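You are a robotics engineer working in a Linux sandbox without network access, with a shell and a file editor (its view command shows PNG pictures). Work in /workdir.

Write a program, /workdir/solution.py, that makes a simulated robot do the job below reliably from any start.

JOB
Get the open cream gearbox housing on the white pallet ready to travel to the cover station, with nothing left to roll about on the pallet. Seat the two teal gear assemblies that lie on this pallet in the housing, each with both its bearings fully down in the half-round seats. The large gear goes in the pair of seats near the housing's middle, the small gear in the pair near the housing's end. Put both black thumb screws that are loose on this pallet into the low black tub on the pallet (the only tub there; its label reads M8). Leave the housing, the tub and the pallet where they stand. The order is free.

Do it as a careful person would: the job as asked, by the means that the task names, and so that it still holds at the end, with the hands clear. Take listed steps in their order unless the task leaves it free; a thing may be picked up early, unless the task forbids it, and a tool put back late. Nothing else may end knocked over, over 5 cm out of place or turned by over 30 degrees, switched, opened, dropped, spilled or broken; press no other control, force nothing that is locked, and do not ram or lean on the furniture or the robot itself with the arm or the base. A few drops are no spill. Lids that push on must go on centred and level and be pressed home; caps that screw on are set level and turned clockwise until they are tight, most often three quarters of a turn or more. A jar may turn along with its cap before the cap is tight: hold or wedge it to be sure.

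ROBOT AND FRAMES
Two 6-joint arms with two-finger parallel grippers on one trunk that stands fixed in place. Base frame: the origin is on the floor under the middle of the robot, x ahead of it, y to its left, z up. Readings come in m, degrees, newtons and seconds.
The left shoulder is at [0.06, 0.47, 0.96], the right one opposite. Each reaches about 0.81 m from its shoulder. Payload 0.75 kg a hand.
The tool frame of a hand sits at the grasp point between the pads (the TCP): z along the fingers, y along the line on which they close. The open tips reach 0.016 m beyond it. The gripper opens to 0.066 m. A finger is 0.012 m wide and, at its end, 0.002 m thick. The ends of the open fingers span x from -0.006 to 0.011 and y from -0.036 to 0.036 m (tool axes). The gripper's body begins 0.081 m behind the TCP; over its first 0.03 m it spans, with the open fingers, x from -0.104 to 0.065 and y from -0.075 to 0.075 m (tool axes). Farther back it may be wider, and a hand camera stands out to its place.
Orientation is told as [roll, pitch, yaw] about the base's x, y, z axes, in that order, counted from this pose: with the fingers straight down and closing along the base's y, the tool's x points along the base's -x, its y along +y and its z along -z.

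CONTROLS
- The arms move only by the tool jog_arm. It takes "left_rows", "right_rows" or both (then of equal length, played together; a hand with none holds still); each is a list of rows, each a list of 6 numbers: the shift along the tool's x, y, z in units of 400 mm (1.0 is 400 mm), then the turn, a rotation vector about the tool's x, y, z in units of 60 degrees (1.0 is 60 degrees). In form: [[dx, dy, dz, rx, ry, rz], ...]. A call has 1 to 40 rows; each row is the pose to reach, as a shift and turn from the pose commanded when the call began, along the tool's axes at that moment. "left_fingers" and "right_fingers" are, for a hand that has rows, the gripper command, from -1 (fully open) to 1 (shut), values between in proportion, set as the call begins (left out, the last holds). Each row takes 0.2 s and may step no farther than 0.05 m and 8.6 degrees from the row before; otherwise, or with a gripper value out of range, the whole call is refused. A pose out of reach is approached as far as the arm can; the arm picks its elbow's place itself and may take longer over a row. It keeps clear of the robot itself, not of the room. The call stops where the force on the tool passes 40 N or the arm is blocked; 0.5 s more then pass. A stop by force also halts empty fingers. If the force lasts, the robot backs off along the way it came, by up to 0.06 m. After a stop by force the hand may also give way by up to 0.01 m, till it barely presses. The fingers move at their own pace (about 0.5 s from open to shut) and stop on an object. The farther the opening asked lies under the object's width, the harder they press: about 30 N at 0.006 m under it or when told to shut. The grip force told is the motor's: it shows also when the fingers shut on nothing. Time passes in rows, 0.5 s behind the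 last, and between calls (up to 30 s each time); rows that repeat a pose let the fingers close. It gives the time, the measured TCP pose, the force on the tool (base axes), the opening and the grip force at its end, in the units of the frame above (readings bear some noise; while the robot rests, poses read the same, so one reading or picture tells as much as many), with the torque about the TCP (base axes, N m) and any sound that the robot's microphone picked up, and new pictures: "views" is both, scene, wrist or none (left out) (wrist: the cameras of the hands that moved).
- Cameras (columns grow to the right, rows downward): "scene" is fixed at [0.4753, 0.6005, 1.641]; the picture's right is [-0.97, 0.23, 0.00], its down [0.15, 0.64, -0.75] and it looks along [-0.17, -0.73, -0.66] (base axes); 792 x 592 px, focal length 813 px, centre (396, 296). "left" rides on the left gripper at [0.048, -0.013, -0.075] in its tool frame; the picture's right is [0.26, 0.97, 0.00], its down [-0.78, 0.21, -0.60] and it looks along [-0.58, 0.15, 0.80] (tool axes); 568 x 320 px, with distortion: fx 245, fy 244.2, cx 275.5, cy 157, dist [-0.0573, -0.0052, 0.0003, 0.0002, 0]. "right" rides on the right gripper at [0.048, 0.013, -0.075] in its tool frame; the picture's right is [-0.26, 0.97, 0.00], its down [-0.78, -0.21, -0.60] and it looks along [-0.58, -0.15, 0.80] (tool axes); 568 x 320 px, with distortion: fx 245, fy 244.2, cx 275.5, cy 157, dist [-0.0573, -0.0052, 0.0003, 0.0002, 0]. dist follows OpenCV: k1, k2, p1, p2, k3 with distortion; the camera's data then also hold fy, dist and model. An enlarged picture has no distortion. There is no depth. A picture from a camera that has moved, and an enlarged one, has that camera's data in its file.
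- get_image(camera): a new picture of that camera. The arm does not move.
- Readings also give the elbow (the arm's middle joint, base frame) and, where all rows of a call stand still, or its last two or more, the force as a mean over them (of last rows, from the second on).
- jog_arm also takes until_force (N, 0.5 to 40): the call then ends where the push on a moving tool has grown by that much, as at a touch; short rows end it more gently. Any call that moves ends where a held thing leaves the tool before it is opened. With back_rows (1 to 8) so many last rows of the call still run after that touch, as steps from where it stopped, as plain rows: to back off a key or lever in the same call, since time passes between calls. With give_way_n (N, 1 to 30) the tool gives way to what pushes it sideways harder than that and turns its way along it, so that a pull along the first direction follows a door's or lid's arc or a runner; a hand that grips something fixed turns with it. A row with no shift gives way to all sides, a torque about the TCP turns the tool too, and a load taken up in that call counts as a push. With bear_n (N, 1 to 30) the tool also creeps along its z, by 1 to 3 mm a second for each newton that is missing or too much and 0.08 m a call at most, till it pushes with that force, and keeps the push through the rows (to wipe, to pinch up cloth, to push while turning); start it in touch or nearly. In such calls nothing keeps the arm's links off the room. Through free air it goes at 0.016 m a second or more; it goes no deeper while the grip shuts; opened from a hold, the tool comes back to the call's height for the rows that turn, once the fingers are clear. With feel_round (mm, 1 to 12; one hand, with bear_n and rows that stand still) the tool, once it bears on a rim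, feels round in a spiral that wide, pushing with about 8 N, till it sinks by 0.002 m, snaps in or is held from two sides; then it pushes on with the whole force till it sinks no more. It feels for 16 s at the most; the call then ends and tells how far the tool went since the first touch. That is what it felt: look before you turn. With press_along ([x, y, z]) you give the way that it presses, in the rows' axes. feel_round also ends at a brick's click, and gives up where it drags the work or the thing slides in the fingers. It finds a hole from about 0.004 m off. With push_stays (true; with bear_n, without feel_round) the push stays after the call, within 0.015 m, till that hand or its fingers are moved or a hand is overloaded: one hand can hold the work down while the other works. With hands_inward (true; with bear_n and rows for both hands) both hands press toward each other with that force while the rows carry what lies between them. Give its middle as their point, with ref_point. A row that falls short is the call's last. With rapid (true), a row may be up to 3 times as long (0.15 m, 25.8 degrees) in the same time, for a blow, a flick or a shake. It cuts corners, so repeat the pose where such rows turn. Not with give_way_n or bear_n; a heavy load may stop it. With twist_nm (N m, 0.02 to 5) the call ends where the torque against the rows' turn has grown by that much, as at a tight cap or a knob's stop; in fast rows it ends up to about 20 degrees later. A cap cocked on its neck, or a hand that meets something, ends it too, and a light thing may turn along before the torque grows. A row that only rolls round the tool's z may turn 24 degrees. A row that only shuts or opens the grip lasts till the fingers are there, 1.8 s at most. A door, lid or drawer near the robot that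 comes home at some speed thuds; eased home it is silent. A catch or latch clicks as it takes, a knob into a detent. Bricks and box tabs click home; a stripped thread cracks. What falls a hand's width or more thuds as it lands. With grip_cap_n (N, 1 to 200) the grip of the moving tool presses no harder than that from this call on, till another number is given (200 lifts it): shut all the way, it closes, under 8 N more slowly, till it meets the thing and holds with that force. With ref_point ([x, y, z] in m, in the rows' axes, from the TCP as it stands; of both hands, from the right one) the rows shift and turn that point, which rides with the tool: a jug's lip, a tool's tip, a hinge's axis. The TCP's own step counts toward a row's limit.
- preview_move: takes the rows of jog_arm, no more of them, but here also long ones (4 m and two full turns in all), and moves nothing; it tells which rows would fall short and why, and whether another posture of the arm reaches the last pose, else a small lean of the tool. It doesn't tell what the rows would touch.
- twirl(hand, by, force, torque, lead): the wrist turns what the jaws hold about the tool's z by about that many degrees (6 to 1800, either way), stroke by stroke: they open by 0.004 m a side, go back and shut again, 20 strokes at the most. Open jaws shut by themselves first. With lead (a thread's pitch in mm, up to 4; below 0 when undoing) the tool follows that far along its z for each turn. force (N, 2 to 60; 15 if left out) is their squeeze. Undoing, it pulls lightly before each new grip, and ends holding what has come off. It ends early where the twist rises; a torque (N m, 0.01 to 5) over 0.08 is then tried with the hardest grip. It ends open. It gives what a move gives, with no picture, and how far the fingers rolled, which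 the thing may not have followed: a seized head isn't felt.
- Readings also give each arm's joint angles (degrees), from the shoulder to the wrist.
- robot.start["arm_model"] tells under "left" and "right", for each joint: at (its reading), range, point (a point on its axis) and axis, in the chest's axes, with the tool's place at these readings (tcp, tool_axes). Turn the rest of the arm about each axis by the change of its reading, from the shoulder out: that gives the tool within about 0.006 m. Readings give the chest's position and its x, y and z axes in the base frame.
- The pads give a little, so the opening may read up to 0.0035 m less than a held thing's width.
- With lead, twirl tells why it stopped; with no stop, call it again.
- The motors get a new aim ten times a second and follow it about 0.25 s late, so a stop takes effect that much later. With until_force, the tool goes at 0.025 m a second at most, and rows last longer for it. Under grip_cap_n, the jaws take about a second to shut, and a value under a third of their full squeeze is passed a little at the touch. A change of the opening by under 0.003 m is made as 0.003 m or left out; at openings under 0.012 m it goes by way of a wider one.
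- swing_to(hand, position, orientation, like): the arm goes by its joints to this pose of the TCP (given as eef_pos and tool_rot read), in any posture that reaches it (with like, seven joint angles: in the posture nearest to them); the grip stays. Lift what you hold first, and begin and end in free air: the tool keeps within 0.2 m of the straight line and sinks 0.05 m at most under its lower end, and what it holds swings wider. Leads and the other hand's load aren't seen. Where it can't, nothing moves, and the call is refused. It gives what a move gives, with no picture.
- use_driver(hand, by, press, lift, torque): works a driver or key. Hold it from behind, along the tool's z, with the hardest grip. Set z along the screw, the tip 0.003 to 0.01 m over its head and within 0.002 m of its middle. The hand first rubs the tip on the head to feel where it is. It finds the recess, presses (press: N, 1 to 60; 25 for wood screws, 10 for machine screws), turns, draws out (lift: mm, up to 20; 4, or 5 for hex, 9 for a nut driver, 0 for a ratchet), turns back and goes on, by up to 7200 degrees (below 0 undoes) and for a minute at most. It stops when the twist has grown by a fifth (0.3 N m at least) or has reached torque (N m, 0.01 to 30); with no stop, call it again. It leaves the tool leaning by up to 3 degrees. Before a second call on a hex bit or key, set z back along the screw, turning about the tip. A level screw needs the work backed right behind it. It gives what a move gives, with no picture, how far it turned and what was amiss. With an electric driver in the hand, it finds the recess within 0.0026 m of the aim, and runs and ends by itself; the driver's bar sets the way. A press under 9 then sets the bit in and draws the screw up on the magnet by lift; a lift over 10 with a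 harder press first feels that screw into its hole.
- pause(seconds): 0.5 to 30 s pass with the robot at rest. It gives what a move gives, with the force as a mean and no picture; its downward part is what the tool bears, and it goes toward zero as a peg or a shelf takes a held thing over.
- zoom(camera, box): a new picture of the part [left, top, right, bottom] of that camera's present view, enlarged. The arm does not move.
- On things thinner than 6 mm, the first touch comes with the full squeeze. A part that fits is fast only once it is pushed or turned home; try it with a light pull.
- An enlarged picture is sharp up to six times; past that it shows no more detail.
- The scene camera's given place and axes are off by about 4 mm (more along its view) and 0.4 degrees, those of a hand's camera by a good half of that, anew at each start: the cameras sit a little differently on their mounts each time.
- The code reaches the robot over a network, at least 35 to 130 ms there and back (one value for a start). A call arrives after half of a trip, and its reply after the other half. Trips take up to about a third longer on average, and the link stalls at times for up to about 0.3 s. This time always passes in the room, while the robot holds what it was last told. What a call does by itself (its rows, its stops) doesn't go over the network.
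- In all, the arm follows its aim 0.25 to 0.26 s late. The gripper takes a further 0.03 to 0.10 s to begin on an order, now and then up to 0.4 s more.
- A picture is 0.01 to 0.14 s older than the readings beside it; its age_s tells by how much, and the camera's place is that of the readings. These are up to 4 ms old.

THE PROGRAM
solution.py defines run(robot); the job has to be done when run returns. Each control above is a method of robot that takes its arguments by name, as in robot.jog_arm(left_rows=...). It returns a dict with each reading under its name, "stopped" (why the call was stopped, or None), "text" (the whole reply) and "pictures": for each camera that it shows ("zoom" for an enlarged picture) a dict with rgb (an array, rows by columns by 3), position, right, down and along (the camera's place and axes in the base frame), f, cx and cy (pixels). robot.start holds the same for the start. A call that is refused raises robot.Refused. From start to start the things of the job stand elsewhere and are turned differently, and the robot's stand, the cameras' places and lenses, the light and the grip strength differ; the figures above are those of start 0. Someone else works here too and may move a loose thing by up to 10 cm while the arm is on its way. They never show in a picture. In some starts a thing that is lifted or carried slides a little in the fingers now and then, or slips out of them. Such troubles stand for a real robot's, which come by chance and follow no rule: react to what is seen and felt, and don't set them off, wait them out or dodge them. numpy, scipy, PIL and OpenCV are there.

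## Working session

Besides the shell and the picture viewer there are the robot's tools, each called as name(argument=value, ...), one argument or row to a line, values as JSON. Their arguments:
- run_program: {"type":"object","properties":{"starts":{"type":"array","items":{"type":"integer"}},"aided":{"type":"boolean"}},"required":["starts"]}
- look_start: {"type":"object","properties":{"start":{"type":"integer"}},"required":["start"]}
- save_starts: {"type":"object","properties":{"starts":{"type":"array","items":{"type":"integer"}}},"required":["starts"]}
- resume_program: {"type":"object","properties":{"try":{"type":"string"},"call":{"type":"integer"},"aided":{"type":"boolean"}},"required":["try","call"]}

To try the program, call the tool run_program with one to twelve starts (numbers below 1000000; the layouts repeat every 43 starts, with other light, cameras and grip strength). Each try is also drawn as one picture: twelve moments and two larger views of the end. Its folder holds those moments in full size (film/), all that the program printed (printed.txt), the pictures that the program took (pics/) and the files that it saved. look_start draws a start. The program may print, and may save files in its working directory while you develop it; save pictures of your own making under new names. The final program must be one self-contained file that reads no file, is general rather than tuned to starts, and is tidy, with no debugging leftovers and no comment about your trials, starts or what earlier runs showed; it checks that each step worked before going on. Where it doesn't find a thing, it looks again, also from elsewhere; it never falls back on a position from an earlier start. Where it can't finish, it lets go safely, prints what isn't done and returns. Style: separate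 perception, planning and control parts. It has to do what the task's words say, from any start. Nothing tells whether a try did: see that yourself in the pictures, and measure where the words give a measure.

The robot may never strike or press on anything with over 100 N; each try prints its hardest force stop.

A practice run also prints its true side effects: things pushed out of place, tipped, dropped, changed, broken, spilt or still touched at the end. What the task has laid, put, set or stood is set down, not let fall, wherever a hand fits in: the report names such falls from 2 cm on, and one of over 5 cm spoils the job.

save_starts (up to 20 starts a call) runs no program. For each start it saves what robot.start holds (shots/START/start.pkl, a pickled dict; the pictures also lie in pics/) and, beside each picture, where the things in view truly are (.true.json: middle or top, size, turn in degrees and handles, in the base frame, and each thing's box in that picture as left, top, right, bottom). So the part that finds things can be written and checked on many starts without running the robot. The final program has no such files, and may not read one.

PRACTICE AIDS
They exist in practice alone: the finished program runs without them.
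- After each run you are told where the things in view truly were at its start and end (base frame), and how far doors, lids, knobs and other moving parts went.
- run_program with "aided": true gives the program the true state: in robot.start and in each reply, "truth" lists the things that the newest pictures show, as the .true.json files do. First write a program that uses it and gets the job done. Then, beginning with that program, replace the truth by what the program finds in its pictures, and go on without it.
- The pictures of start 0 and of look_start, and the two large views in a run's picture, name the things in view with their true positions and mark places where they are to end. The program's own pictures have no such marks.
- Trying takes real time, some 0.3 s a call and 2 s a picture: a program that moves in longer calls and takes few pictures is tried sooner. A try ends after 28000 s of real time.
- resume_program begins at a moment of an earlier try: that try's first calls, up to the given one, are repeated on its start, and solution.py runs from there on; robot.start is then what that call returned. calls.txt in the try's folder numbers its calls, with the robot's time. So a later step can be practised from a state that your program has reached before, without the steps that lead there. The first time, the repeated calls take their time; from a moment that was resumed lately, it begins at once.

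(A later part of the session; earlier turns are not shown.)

run_program(
  starts=[303,1000,1001,1002,1003,1004,1005,1006],
)

```text
start 303: the program ran to its end; ended at 416 s after 197 calls; force stops 0; side effects: none; picture: runs/032_start303/film.png
truly, at the start (base frame, m): small gear assembly middle [0.523, 0.128, 0.944], turned 180.0 degrees; near housing's input seat top [0.495, -0.093, 0.974], turned 180.0 degrees; large gear assembly middle [0.673, 0.103, 0.966], turned 180.0 degrees; near housing's output seat top [0.495, -0.027, 0.974], turned 180.0 degrees; thumb screw middle [0.427, 0.107, 0.937], turned 134.0 degrees; parts tub middle [0.677, -0.064, 0.946], turned 100.0 degrees; thumb screw middle [0.392, -0.149, 0.937], turned 13.0 degrees; gearbox housing middle [0.495, -0.04, 0.959], turned 180.0 degrees; track roller middle [0.41, 0.154, 0.88], turned to 0.0 degrees (shut 0.0, open 360.0); track roller middle [0.41, 0.2, 0.88], turned to 0.0 degrees (shut 0.0, open 360.0); track roller middle [0.41, -0.21, 0.88], turned to 0.0 degrees (shut 0.0, open 360.0); track roller middle [0.41, 0.245, 0.88], turned to 0.0 degrees (shut 0.0, open 360.0); input shaft middle [0.527, 0.128, 0.944], turned to -0.0 degrees (shut 0.0, open 360.0); track roller middle [0.41, -0.255, 0.88], turned to 0.0 degrees (shut 0.0, open 360.0); track roller middle [0.41, -0.301, 0.88], turned to 0.0 degrees (shut 0.0, open 360.0); workpiece pallet middle [0.573, -0.007, 0.907], turned 180.0 degrees
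truly, at the end (base frame, m): small gear assembly middle [0.495, -0.094, 0.998], turned -180.0 degrees; large gear assembly middle [0.497, -0.028, 0.998], turned -180.0 degrees; thumb screw middle [0.696, -0.06, 0.931], turned 142.0 degrees; parts tub middle [0.677, -0.065, 0.946], turned 100.0 degrees; thumb screw middle [0.662, -0.099, 0.941], turned -141.0 degrees; track roller middle [0.41, -0.574, 0.88], turned to -0.0 degrees (shut 0.0, open 360.0); track roller middle [0.41, -0.528, 0.88], turned to 0.0 degrees (shut 0.0, open 360.0); track roller middle [0.41, -0.483, 0.88], turned to 0.0 degrees (shut 0.0, open 360.0); gearbox cover middle [0.514, -0.718, 1.029], turned -180.0 degrees; track roller middle [0.41, -0.437, 0.88], turned to 0.0 degrees (shut 0.0, open 360.0); gearbox housing middle [0.514, -0.718, 0.959], turned 180.0 degrees; track roller middle [0.41, -0.392, 0.88], turned to 0.0 degrees (shut 0.0, open 360.0); track roller middle [0.41, -0.346, 0.88], turned to 0.0 degrees (shut 0.0, open 360.0); track roller middle [0.41, -0.301, 0.88], turned to 0.0 degrees (shut 0.0, open 360.0); workpiece pallet middle [0.573, -0.728, 0.907], turned 180.0 degrees
truly, parts that move: track roller turns from 0 (shut) to 360 (open) degrees: 0 at the start, -9.1 to 0 on the way, -3.1 at the end; track roller turns from 0 (shut) to 360 (open) degrees: 0 at the start, 0 to 0 on the way, 0 at the end; track roller turns from 0 (shut) to 360 (open) degrees: 0 at the start, 0 to 0 on the way, 0 at the end; track roller turns from 0 (shut) to 360 (open) degrees: 0 at the start, 0 to 0 on the way, 0 at the end; input shaft turns from 0 (shut) to 360 (open) degrees: -0 at the start, -6.4 to 51.7 on the way, 51.7 at the end; track roller turns from 0 (shut) to 360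 (open) degrees: 0 at the start, 0 to 0 on the way, 0 at the end; track roller turns from 0 (shut) to 360 (open) degrees: 0 at the start, 0 to 0 on the way, 0 at the end; track roller turns from 0 (shut) to 360 (open) degrees: 0 at the start, 0 to 0 on the way, 0 at the end
Both gears are seated, and both screws are in the tub.

start 1000: the program ran to its end; ended at 325 s after 153 calls; force stops 0; side effects: none; picture: runs/032_start1000/film.png
truly, at the start (base frame, m): small gear assembly middle [0.423, 0.127, 0.944], turned 180.0 degrees; near housing's input seat top [0.426, -0.004, 0.974], turned 9.0 degrees; large gear assembly middle [0.573, 0.102, 0.966], turned 180.0 degrees; near housing's output seat top [0.436, -0.069, 0.974], turned 9.0 degrees; thumb screw middle [0.318, 0.017, 0.937], turned -7.0 degrees; parts tub middle [0.589, -0.087, 0.946], turned 93.0 degrees; thumb screw middle [0.291, -0.072, 0.937], turned -79.0 degrees; gearbox housing middle [0.434, -0.056, 0.959], turned 9.0 degrees; input shaft middle [0.427, 0.127, 0.944], turned to -0.0 degrees (shut 0.0, open 360.0); track roller middle [0.31, 0.154, 0.88], turned to 0.0 degrees (shut 0.0, open 360.0); track roller middle [0.31, -0.165, 0.88], turned to 0.0 degrees (shut 0.0, open 360.0); track roller middle [0.31, 0.199, 0.88], turned to 0.0 degrees (shut 0.0, open 360.0); track roller middle [0.31, -0.21, 0.88], turned to 0.0 degrees (shut 0.0, open 360.0); track roller middle [0.31, 0.245, 0.88], turned to 0.0 degrees (shut 0.0, open 360.0); track roller middle [0.31, -0.256, 0.88], turned to 0.0 degrees (shut 0.0, open 360.0); workpiece pallet middle [0.473, -0.008, 0.907], turned 180.0 degrees
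truly, at the end (base frame, m): small gear assembly middle [0.427, -0.003, 0.998], turned 9.0 degrees; large gear assembly middle [0.435, -0.068, 0.998], turned 9.0 degrees; thumb screw middle [0.583, -0.107, 0.941], turned -102.0 degrees; parts tub middle [0.589, -0.087, 0.946], turned 93.0 degrees; thumb screw middle [0.601, -0.081, 0.931], turned -37.0 degrees; gearbox cover middle [0.414, -0.719, 1.029], turned 180.0 degrees; track roller middle [0.31, -0.574, 0.88], turned to -0.0 degrees (shut 0.0, open 360.0); track roller middle [0.31, -0.529, 0.88], turned to 0.0 degrees (shut 0.0, open 360.0); track roller middle [0.31, -0.483, 0.88], turned to 0.0 degrees (shut 0.0, open 360.0); gearbox housing middle [0.414, -0.719, 0.959], turned 180.0 degrees; track roller middle [0.31, -0.438, 0.88], turned to 0.0 degrees (shut 0.0, open 360.0); track roller middle [0.31, -0.392, 0.88], turned to 0.0 degrees (shut 0.0, open 360.0); track roller middle [0.31, -0.347, 0.88], turned to 0.0 degrees (shut 0.0, open 360.0); workpiece pallet middle [0.473, -0.728, 0.907], turned 180.0 degrees; track roller middle [0.31, -0.301, 0.88], turned to 0.0 degrees (shut 0.0, open 360.0); track roller middle [0.31, -0.256, 0.88], turned to 0.0 degrees (shut 0.0, open 360.0)
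truly, parts that move: input shaft turns from 0 (shut) to 360 (open) degrees: -0 at the start, -0.4 to 14.1 on the way, 14.1 at the end; track roller turns from 0 (shut) to 360 (open) degrees: 0 at the start, -6.5 to 4.7 on the way, 2.6 at the end; track roller turns from 0 (shut) to 360 (open) degrees: 0 at the start, 0 to 0 on the way, 0 at the end; track roller turns from 0 (shut) to 360 (open) degrees: 0 at the start, 0 to 0 on the way, 0 at the end; track roller turns from 0 (shut) to 360 (open) degrees: 0 at the start, 0 to 0 on the way, 0 at the end; track roller turns from 0 (shut) to 360 (open) degrees: 0 at the start, 0 to 0 on the way, 0 at the end; track roller turns from 0 (shut) to 360 (open) degrees: 0 at the start, 0 to 0 on the way, 0 at the end; track roller turns from 0 (shut) to 360 (open) degrees: 0 at the start, 0 to 0 on the way, 0 at the end
Both gears are seated, and both screws are in the tub.

start 1001: the program ran to its end; ended at 316 s after 149 calls; force stops 0; side effects: thumb screw was let fall 3 cm into its place; picture: runs/032_start1001/film.png
truly, at the start (base frame, m): small gear assembly middle [0.423, 0.228, 0.944], turned 180.0 degrees; near housing's input seat top [0.407, -0.022, 0.974], turned -176.0 degrees; large gear assembly middle [0.573, 0.203, 0.966], turned 180.0 degrees; near housing's output seat top [0.403, 0.044, 0.974], turned -176.0 degrees; thumb screw middle [0.368, 0.172, 0.937], turned -67.0 degrees; parts tub middle [0.574, 0.004, 0.946], turned -114.0 degrees; thumb screw middle [0.292, 0.031, 0.937], turned 113.0 degrees; gearbox cover middle [0.414, -0.618, 1.029], turned -180.0 degrees; input shaft middle [0.427, 0.228, 0.944], turned to -0.0 degrees (shut 0.0, open 360.0);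 gearbox housing middle [0.414, -0.618, 0.959], turned 180.0 degrees; track roller middle [0.31, -0.474, 0.88], turned to -0.0 degrees (shut 0.0, open 360.0); track roller middle [0.31, -0.428, 0.88], turned to 0.0 degrees (shut 0.0, open 360.0); track roller middle [0.31, 0.254, 0.88], turned to 0.0 degrees (shut 0.0, open 360.0); track roller middle [0.31, 0.3, 0.88], turned to 0.0 degrees (shut 0.0, open 360.0); track roller middle [0.31, -0.383, 0.88], turned to 0.0 degrees (shut 0.0, open 360.0); track roller middle [0.31, 0.345, 0.88], turned to 0.0 degrees (shut 0.0, open 360.0)
truly, at the end (base frame, m): small gear assembly middle [0.405, -0.024, 0.998], turned -176.0 degrees; near housing's input seat top [0.406, -0.024, 0.974], turned -176.0 degrees; large gear assembly middle [0.4, 0.042, 0.998], turned -176.0 degrees; near housing's output seat top [0.401, 0.042, 0.974], turned -176.0 degrees; thumb screw middle [0.577, 0.018, 0.931], turned 8.0 degrees; parts tub middle [0.574, 0.001, 0.946], turned -114.0 degrees; thumb screw middle [0.561, -0.021, 0.933], turned 151.0 degrees; gearbox cover middle [0.414, -0.618, 1.029], turned -180.0 degrees; gearbox housing middle [0.414, -0.618, 0.959], turned 180.0 degrees; track roller middle [0.31, -0.474, 0.88], turned to -0.0 degrees (shut 0.0, open 360.0); track roller middle [0.31, -0.428, 0.88], turned to 0.0 degrees (shut 0.0, open 360.0); track roller middle [0.31, -0.383, 0.88], turned to 0.0 degrees (shut 0.0, open 360.0); workpiece pallet middle [0.473, -0.628, 0.907], turned 180.0 degrees; track roller middle [0.31, 0.345, 0.88], turned to 0.0 degrees (shut 0.0, open 360.0); track roller middle [0.31, -0.337, 0.88], turned to 0.0 degrees (shut 0.0, open 360.0); track roller middle [0.31, 0.3, 0.88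], turned to 0.0 degrees (shut 0.0, open 360.0)
truly, parts that move: input shaft turns from 0 (shut) to 360 (open) degrees: -0 at the start, -0.9 to 35.9 on the way, 35.9 at the end; track roller turns from 0 (shut) to 360 (open) degrees: -0 at the start, -0 to -0 on the way, -0 at the end; track roller turns from 0 (shut) to 360 (open) degrees: 0 at the start, 0 to 0 on the way, 0 at the end; track roller turns from 0 (shut) to 360 (open) degrees: 0 at the start, -10.9 to 0 on the way, -10.9 at the end; track roller turns from 0 (shut) to 360 (open) degrees: 0 at the start, 0 to 0 on the way, 0 at the end; track roller turns from 0 (shut) to 360 (open) degrees: 0 at the start, 0 to 0 on the way, 0 at the end; track roller turns from 0 (shut) to 360 (open) degrees: 0 at the start, 0 to 0 on the way, 0 at the end; track roller turns from 0 (shut) to 360 (open) degrees: 0 at the start, 0 to 0 on the way, 0 at the end
Both gears are seated, and both screws are in the tub.

start 1002: the program ran to its end; ended at 353 s after 164 calls; force stops 0; side effects: none; picture: runs/032_start1002/film.png
truly, at the start (base frame, m): small gear assembly middle [0.423, 0.178, 0.944], turned 180.0 degrees; near housing's input seat top [0.395, -0.043, 0.974], turned 180.0 degrees; large gear assembly middle [0.573, 0.153, 0.966], turned 180.0 degrees; near housing's output seat top [0.395, 0.023, 0.974], turned 180.0 degrees; thumb screw middle [0.299, 0.097, 0.937], turned 29.0 degrees; parts tub middle [0.563, -0.048, 0.946], turned 144.0 degrees; thumb screw middle [0.299, 0.012, 0.937], turned -63.0 degrees; input shaft middle [0.427, 0.178, 0.944], turned to -0.0 degrees (shut 0.0, open 360.0); gearbox housing middle [0.395, 0.01, 0.959], turned 180.0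 degrees; track roller middle [0.31, 0.204, 0.88], turned to 0.0 degrees (shut 0.0, open 360.0); track roller middle [0.31, -0.114, 0.88], turned to 0.0 degrees (shut 0.0, open 360.0); track roller middle [0.31, -0.16, 0.88], turned to 0.0 degrees (shut 0.0, open 360.0); track roller middle [0.31, 0.25, 0.88], turned to 0.0 degrees (shut 0.0, open 360.0); track roller middle [0.31, -0.206, 0.88], turned to 0.0 degrees (shut 0.0, open 360.0); track roller middle [0.31, 0.295, 0.88], turned to 0.0 degrees (shut 0.0, open 360.0); track roller middle [0.31, -0.251, 0.88], turned to 0.0 degrees (shut 0.0, open 360.0)
truly, at the end (base frame, m): small gear assembly middle [0.393, -0.043, 0.998], turned -179.0 degrees; near housing's input seat top [0.394, -0.043, 0.974], turned -179.0 degrees; large gear assembly middle [0.393, 0.023, 0.998], turned -179.0 degrees; near housing's output seat top [0.393, 0.023, 0.974], turned -179.0 degrees; thumb screw middle [0.557, -0.029, 0.941], turned 53.0 degrees; parts tub middle [0.563, -0.049, 0.946], turned 144.0 degrees; thumb screw middle [0.555, -0.06, 0.941], turned -60.0 degrees; gearbox cover middle [0.414, -0.668, 1.029], turned -180.0 degrees; gearbox housing middle [0.414, -0.668, 0.959], turned 180.0 degrees; track roller middle [0.31, -0.524, 0.88], turned to -0.0 degrees (shut 0.0, open 360.0); track roller middle [0.31, -0.478, 0.88], turned to 0.0 degrees (shut 0.0, open 360.0); track roller middle [0.31, -0.433, 0.88], turned to 0.0 degrees (shut 0.0, open 360.0); track roller middle [0.31, -0.387, 0.88], turned to 0.0 degrees (shut 0.0, open 360.0); workpiece pallet middle [0.473, -0.678, 0.907], turned 180.0 degrees; track roller middle [0.31, -0.342, 0.88], turned to 0.0 degrees (shut 0.0, open 360.0); track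 roller middle [0.31, -0.296, 0.88], turned to 0.0 degrees (shut 0.0, open 360.0)
truly, parts that move: input shaft turns from 0 (shut) to 360 (open) degrees: -0 at the start, -0 to 65.1 on the way, 65.1 at the end; track roller turns from 0 (shut) to 360 (open) degrees: 0 at the start, -2.8 to 1.1 on the way, -2.8 at the end; track roller turns from 0 (shut) to 360 (open) degrees: 0 at the start, 0 to 0 on the way, 0 at the end; track roller turns from 0 (shut) to 360 (open) degrees: 0 at the start, 0 to 0 on the way, 0 at the end; track roller turns from 0 (shut) to 360 (open) degrees: 0 at the start, 0 to 0 on the way, 0 at the end; track roller turns from 0 (shut) to 360 (open) degrees: 0 at the start, 0 to 0 on the way, 0 at the end; track roller turns from 0 (shut) to 360 (open) degrees: 0 at the start, 0 to 0 on the way, 0 at the end; track roller turns from 0 (shut) to 360 (open) degrees: 0 at the start, 0 to 0 on the way, 0 at the end
Both gears are seated, and both screws are in the tub.

start 1003: the program ran to its end; ended at 335 s after 158 calls; force stops 0; side effects: none; picture: runs/032_start1003/film.png
truly, at the start (base frame, m): small gear assembly middle [0.423, 0.127, 0.944], turned 180.0 degrees; near housing's input seat top [0.395, -0.093, 0.974], turned 180.0 degrees; large gear assembly middle [0.573, 0.102, 0.966], turned 180.0 degrees; near housing's output seat top [0.395, -0.027, 0.974], turned 180.0 degrees; thumb screw middle [0.316, 0.119, 0.937], turned -128.0 degrees; parts tub middle [0.563, -0.063, 0.946], turned 170.0 degrees; thumb screw middle [0.302, -0.156, 0.937], turned -160.0 degrees; gearbox housing middle [0.395, -0.041, 0.959], turned 180.0 degrees; input shaft middle [0.427, 0.127, 0.944], turned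 to -0.0 degrees (shut 0.0, open 360.0); track roller middle [0.31, -0.165, 0.88], turned to 0.0 degrees (shut 0.0, open 360.0); track roller middle [0.31, 0.154, 0.88], turned to 0.0 degrees (shut 0.0, open 360.0); track roller middle [0.31, -0.21, 0.88], turned to 0.0 degrees (shut 0.0, open 360.0); track roller middle [0.31, 0.199, 0.88], turned to 0.0 degrees (shut 0.0, open 360.0); track roller middle [0.31, -0.256, 0.88], turned to 0.0 degrees (shut 0.0, open 360.0); track roller middle [0.31, 0.245, 0.88], turned to 0.0 degrees (shut 0.0, open 360.0); track roller middle [0.31, -0.301, 0.88], turned to 0.0 degrees (shut 0.0, open 360.0)
truly, at the end (base frame, m): small gear assembly middle [0.391, -0.094, 0.998], turned 180.0 degrees; large gear assembly middle [0.394, -0.028, 0.998], turned 180.0 degrees; thumb screw middle [0.554, -0.051, 0.941], turned -86.0 degrees; parts tub middle [0.563, -0.065, 0.946], turned 170.0 degrees; thumb screw middle [0.544, -0.069, 0.941], turned 57.0 degrees; gearbox cover middle [0.414, -0.719, 1.029], turned 180.0 degrees; track roller middle [0.31, -0.574, 0.88], turned to -0.0 degrees (shut 0.0, open 360.0); track roller middle [0.31, -0.529, 0.88], turned to 0.0 degrees (shut 0.0, open 360.0); track roller middle [0.31, -0.483, 0.88], turned to 0.0 degrees (shut 0.0, open 360.0); gearbox housing middle [0.414, -0.719, 0.959], turned 180.0 degrees; track roller middle [0.31, -0.438, 0.88], turned to 0.0 degrees (shut 0.0, open 360.0); track roller middle [0.31, -0.392, 0.88], turned to 0.0 degrees (shut 0.0, open 360.0); track roller middle [0.31, -0.347, 0.88], turned to 0.0 degrees (shut 0.0, open 360.0); workpiece pallet middle [0.473, -0.728, 0.907], turned 180.0 degrees; track roller middle [0.31, -0.301, 0.88],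 turned to 0.0 degrees (shut 0.0, open 360.0); track roller middle [0.31, -0.256, 0.88], turned to 0.0 degrees (shut 0.0, open 360.0)
truly, parts that move: input shaft turns from 0 (shut) to 360 (open) degrees: -0 at the start, -9 to 16.7 on the way, 16.7 at the end; track roller turns from 0 (shut) to 360 (open) degrees: 0 at the start, 0 to 0 on the way, 0 at the end; track roller turns from 0 (shut) to 360 (open) degrees: 0 at the start, -6.9 to 1.8 on the way, -5.7 at the end; track roller turns from 0 (shut) to 360 (open) degrees: 0 at the start, 0 to 0 on the way, 0 at the end; track roller turns from 0 (shut) to 360 (open) degrees: 0 at the start, 0 to 0 on the way, 0 at the end; track roller turns from 0 (shut) to 360 (open) degrees: 0 at the start, 0 to 0 on the way, 0 at the end; track roller turns from 0 (shut) to 360 (open) degrees: 0 at the start, 0 to 0 on the way, 0 at the end; track roller turns from 0 (shut) to 360 (open) degrees: 0 at the start, 0 to 0 on the way, 0 at the end
Both gears are seated, and both screws are in the tub.

start 1004: the program ran to its end; ended at 365 s after 163 calls; force stops 0; side effects: none; picture: runs/032_start1004/film.png
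truly, at the start (base frame, m): small gear assembly middle [0.473, 0.278, 0.944], turned 180.0 degrees; near housing's input seat top [0.445, 0.057, 0.974], turned 180.0 degrees; large gear assembly middle [0.623, 0.253, 0.966], turned 180.0 degrees; near housing's output seat top [0.445, 0.123, 0.974], turned 180.0 degrees; thumb screw middle [0.35, 0.22, 0.937], turned -75.0 degrees; parts tub middle [0.647, 0.047, 0.946], turned -106.0 degrees; thumb screw middle [0.391, -0.022, 0.937], turned 34.0 degrees; gearbox cover middle [0.464, -0.568, 1.029], turned -180.0 degrees; gearbox housing middle [0.464, -0.568, 0.959], turned 180.0 degrees; gearbox housing middle [0.445, 0.11, 0.959], turned 180.0 degrees; track roller middle [0.36, -0.424, 0.88], turned to -0.0 degrees (shut 0.0, open 360.0); input shaft middle [0.477, 0.278, 0.944], turned to -0.0 degrees (shut 0.0, open 360.0); track roller middle [0.36, -0.378, 0.88], turned to 0.0 degrees (shut 0.0, open 360.0); track roller middle [0.36, 0.304, 0.88], turned to 0.0 degrees (shut 0.0, open 360.0); track roller middle [0.36, -0.333, 0.88], turned to 0.0 degrees (shut 0.0, open 360.0); track roller middle [0.36, 0.35, 0.88], turned to 0.0 degrees (shut 0.0, open 360.0)
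truly, at the end (base frame, m): small gear assembly middle [0.443, 0.049, 0.998], turned 180.0 degrees; near housing's input seat top [0.442, 0.049, 0.974], turned 180.0 degrees; large gear assembly middle [0.444, 0.115, 0.998], turned 180.0 degrees; near housing's output seat top [0.442, 0.115, 0.974], turned 180.0 degrees; thumb screw middle [0.684, 0.044, 0.933], turned 166.0 degrees; parts tub middle [0.643, 0.036, 0.946], turned -105.0 degrees; thumb screw middle [0.649, 0.043, 0.931], turned -70.0 degrees; gearbox cover middle [0.464, -0.568, 1.029], turned -180.0 degrees; gearbox housing middle [0.464, -0.568, 0.959], turned 180.0 degrees; track roller middle [0.36, -0.424, 0.88], turned to -0.0 degrees (shut 0.0, open 360.0); track roller middle [0.36, 0.395, 0.88], turned to 0.0 degrees (shut 0.0, open 360.0); track roller middle [0.36, -0.788, 0.88], turned to 0.0 degrees (shut 0.0, open 360.0); track roller middle [0.36, -0.378, 0.88], turned to 0.0 degrees (shut 0.0, open 360.0); track roller middle [0.36, 0.35, 0.88], turned to 0.0 degrees (shut 0.0, open 360.0); track roller middle [0.36, -0.833, 0.88], turned to 0.0 degrees (shut 0.0, open 360.0); workpiece pallet middle [0.523, -0.578, 0.907], turned 180.0 degrees
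truly, parts that move: track roller turns from 0 (shut) to 360 (open) degrees: -0 at the start, -0 to -0 on the way, -0 at the end; input shaft turns from 0 (shut) to 360 (open) degrees: -0 at the start, -12.8 to 49.6 on the way, 49.6 at the end; track roller turns from 0 (shut) to 360 (open) degrees: 0 at the start, 0 to 0 on the way, 0 at the end; track roller turns from 0 (shut) to 360 (open) degrees: 0 at the start, -33.5 to 0 on the way, -33.5 at the end; track roller turns from 0 (shut) to 360 (open) degrees: 0 at the start, 0 to 0 on the way, 0 at the end; track roller turns from 0 (shut) to 360 (open) degrees: 0 at the start, 0 to 0 on the way, 0 at the end; track roller turns from 0 (shut) to 360 (open) degrees: 0 at the start, 0 to 0 on the way, 0 at the end; track roller turns from 0 (shut) to 360 (open) degrees: 0 at the start, 0 to 0 on the way, 0 at the end
Both gears are seated, and both screws are in the tub.

start 1005: the program ran to its end; ended at 345 s after 155 calls; force stops 0; side effects: none; picture: runs/032_start1005/film.png
truly, at the start (base frame, m): small gear assembly middle [0.423, 0.127, 0.944], turned 180.0 degrees; near housing's input seat top [0.395, -0.093, 0.974], turned 180.0 degrees; large gear assembly middle [0.573, 0.102, 0.966], turned 180.0 degrees; near housing's output seat top [0.395, -0.027, 0.974], turned 180.0 degrees; thumb screw middle [0.322, 0.127, 0.937], turned -15.0 degrees; parts tub middle [0.562, -0.025, 0.946], turned -82.0 degrees; thumb screw middle [0.293, -0.122, 0.937], turned -111.0 degrees; gearbox housing middle [0.395, -0.041, 0.959], turned 180.0 degrees; input shaft middle [0.427, 0.127, 0.944], turned to -0.0 degrees (shut 0.0, open 360.0); track roller middle [0.31, 0.154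, 0.88], turned to 0.0 degrees (shut 0.0, open 360.0); track roller middle [0.31, 0.199, 0.88], turned to 0.0 degrees (shut 0.0, open 360.0); track roller middle [0.31, -0.21, 0.88], turned to 0.0 degrees (shut 0.0, open 360.0); track roller middle [0.31, 0.245, 0.88], turned to 0.0 degrees (shut 0.0, open 360.0); workpiece pallet middle [0.473, -0.008, 0.907], turned 180.0 degrees; track roller middle [0.31, -0.256, 0.88], turned to 0.0 degrees (shut 0.0, open 360.0); output shaft middle [0.572, 0.102, 0.966], turned to 0.0 degrees (shut 0.0, open 360.0)
truly, at the end (base frame, m): small gear assembly middle [0.392, -0.094, 0.998], turned 180.0 degrees; near housing's input seat top [0.394, -0.094, 0.974], turned 180.0 degrees; large gear assembly middle [0.395, -0.028, 0.998], turned 180.0 degrees; near housing's output seat top [0.394, -0.028, 0.974], turned 180.0 degrees; thumb screw middle [0.57, 0.001, 0.933], turned -14.0 degrees; parts tub middle [0.563, -0.026, 0.946], turned -82.0 degrees; thumb screw middle [0.571, -0.033, 0.931], turned -40.0 degrees; gearbox cover middle [0.414, -0.719, 1.029], turned 180.0 degrees; track roller middle [0.31, -0.574, 0.88], turned to -0.0 degrees (shut 0.0, open 360.0); track roller middle [0.31, -0.529, 0.88], turned to 0.0 degrees (shut 0.0, open 360.0); track roller middle [0.31, -0.483, 0.88], turned to 0.0 degrees (shut 0.0, open 360.0); gearbox housing middle [0.414, -0.719, 0.959], turned 180.0 degrees; track roller middle [0.31, -0.438, 0.88], turned to 0.0 degrees (shut 0.0, open 360.0); track roller middle [0.31, -0.392, 0.88], turned to 0.0 degrees (shut 0.0, open 360.0); track roller middle [0.31, -0.347, 0.88], turned to 0.0 degrees (shut 0.0, open 360.0); workpiece pallet middle [0.473, -0.728, 0.907], turned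 180.0 degrees
truly, parts that move: input shaft turns from 0 (shut) to 360 (open) degrees: -0 at the start, -0 to 60.9 on the way, 60.9 at the end; track roller turns from 0 (shut) to 360 (open) degrees: 0 at the start, -5.6 to 0.6 on the way, -4.2 at the end; track roller turns from 0 (shut) to 360 (open) degrees: 0 at the start, 0 to 0 on the way, 0 at the end; track roller turns from 0 (shut) to 360 (open) degrees: 0 at the start, 0 to 0 on the way, 0 at the end; track roller turns from 0 (shut) to 360 (open) degrees: 0 at the start, 0 to 0 on the way, 0 at the end; track roller turns from 0 (shut) to 360 (open) degrees: 0 at the start, 0 to 0 on the way, 0 at the end; output shaft turns from 0 (shut) to 360 (open) degrees: 0 at the start, -9.5 to 0 on the way, -8.9 at the end; track roller turns from 0 (shut) to 360 (open) degrees: 0 at the start, 0 to 0 on the way, 0 at the end
Both gears are seated, and both screws are in the tub.

start 1006: the program ran to its end; ended at 339 s after 163 calls; force stops 0; side effects: none; picture: runs/032_start1006/film.png
truly, at the start (base frame, m): small gear assembly middle [0.473, 0.177, 0.944], turned 180.0 degrees; near housing's input seat top [0.445, -0.043, 0.974], turned 180.0 degrees; large gear assembly middle [0.623, 0.152, 0.966], turned 180.0 degrees; near housing's output seat top [0.445, 0.023, 0.974], turned 180.0 degrees; thumb screw middle [0.364, 0.18, 0.937], turned 97.0 degrees; parts tub middle [0.608, -0.058, 0.946], turned 109.0 degrees; thumb screw middle [0.347, -0.058, 0.937], turned -89.0 degrees; gearbox housing middle [0.445, 0.009, 0.959], turned 180.0 degrees; input shaft middle [0.477, 0.177, 0.944], turned to -0.0 degrees (shut 0.0, open 360.0); track roller middle [0.36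, 0.204, 0.88], turned to 0.0 degrees (shut 0.0, open 360.0); track roller middle [0.36, -0.115, 0.88], turned to 0.0 degrees (shut 0.0, open 360.0); track roller middle [0.36, 0.249, 0.88], turned to 0.0 degrees (shut 0.0, open 360.0); track roller middle [0.36, -0.16, 0.88], turned to 0.0 degrees (shut 0.0, open 360.0); track roller middle [0.36, 0.295, 0.88], turned to 0.0 degrees (shut 0.0, open 360.0); track roller middle [0.36, -0.206, 0.88], turned to 0.0 degrees (shut 0.0, open 360.0); track roller middle [0.36, -0.251, 0.88], turned to 0.0 degrees (shut 0.0, open 360.0)
truly, at the end (base frame, m): small gear assembly middle [0.442, -0.038, 0.998], turned -180.0 degrees; near housing's input seat top [0.444, -0.038, 0.974], turned -180.0 degrees; large gear assembly middle [0.445, 0.028, 0.998], turned -180.0 degrees; near housing's output seat top [0.444, 0.028, 0.974], turned -180.0 degrees; thumb screw middle [0.608, -0.068, 0.931], turned 132.0 degrees; parts tub middle [0.608, -0.055, 0.946], turned 109.0 degrees; thumb screw middle [0.629, -0.036, 0.933], turned -34.0 degrees; gearbox cover middle [0.464, -0.669, 1.029], turned 180.0 degrees; track roller middle [0.36, -0.524, 0.88], turned to -0.0 degrees (shut 0.0, open 360.0); track roller middle [0.36, -0.479, 0.88], turned to 0.0 degrees (shut 0.0, open 360.0); gearbox housing middle [0.464, -0.669, 0.959], turned 180.0 degrees; track roller middle [0.36, -0.433, 0.88], turned to 0.0 degrees (shut 0.0, open 360.0); track roller middle [0.36, -0.388, 0.88], turned to 0.0 degrees (shut 0.0, open 360.0); track roller middle [0.36, -0.342, 0.88], turned to 0.0 degrees (shut 0.0, open 360.0); workpiece pallet middle [0.523, -0.678, 0.907], turned 180.0 degrees; track roller middle [0.36, 0.295, 0.88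], turned to 0.0 degrees (shut 0.0, open 360.0)
truly, parts that move: input shaft turns from 0 (shut) to 360 (open) degrees: -0 at the start, -0.7 to 52.4 on the way, 52.1 at the end; track roller turns from 0 (shut) to 360 (open) degrees: 0 at the start, -0.5 to 14.5 on the way, 12.5 at the end; track roller turns from 0 (shut) to 360 (open) degrees: 0 at the start, 0 to 0 on the way, 0 at the end; track roller turns from 0 (shut) to 360 (open) degrees: 0 at the start, 0 to 0 on the way, 0 at the end; track roller turns from 0 (shut) to 360 (open) degrees: 0 at the start, 0 to 0 on the way, 0 at the end; track roller turns from 0 (shut) to 360 (open) degrees: 0 at the start, 0 to 0 on the way, 0 at the end; track roller turns from 0 (shut) to 360 (open) degrees: 0 at the start, 0 to 0 on the way, 0 at the end; track roller turns from 0 (shut) to 360 (open) degrees: 0 at the start, 0 to 0 on the way, 0 at the end
Both gears are seated, and both screws are in the tub.
```

```bash
cd /workdir && wc -l src/*.py && ls dev && cat dev/build.py && ls runs | tail -20
```

```text
   119 src/a_geometry.py
   392 src/b_shapes.py
   560 src/c_perception.py
   437 src/d_planning.py
   236 src/e_control.py
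   320 src/f_job.py
  2064 total
_all.py
aid.py
base.py
blk.py
blk2.py
build.py
cal.pkl
cal.py
cal2.py
collect.py
drop.py
e1.py
e2.py
e3.py
e4.py
e5.py
e6.py
e7.py
e7b.py
ed.py
fall.py
flip.py
fr.py
g1.py
ht.py
hv.py
lib.py
log.py
m1.png
m2.png
mont.py
mv.py
p1.py
par.py
rect.py
rl.py
s1.py
s2.py
sl.py
sv.py
t1.py
t2.py
t2b.py
t3.py
t4.py
t5.py
t6.py
t7.py
t8.py
t9.py
tab.py
topple.py
u1.py
u2.py
u3.py
u4.py
u5.py
u6.py
u7.py
u8.py
u9.py
v1.py
v2.py
v3.py
v4.py
vis.py
w1.py
w2.py
w3.py
w4.py
wr.py
x1.py
import glob,sys
def source(extra=()):
    return ''.join(open(f).read() for f in sorted(glob.glob('/workdir/src/*.py'))+list(extra))
if __name__=='__main__':
    open('/workdir/solution.py','w').write(source(sys.argv[1:]))
029_start96
029_start97
030_start131
030_start217
030_start260
030_start303
031_start132
031_start175
031_start217
031_start303
031_start346
031_start389
032_start1000
032_start1001
032_start1002
032_start1003
032_start1004
032_start1005
032_start1006
032_start303
```

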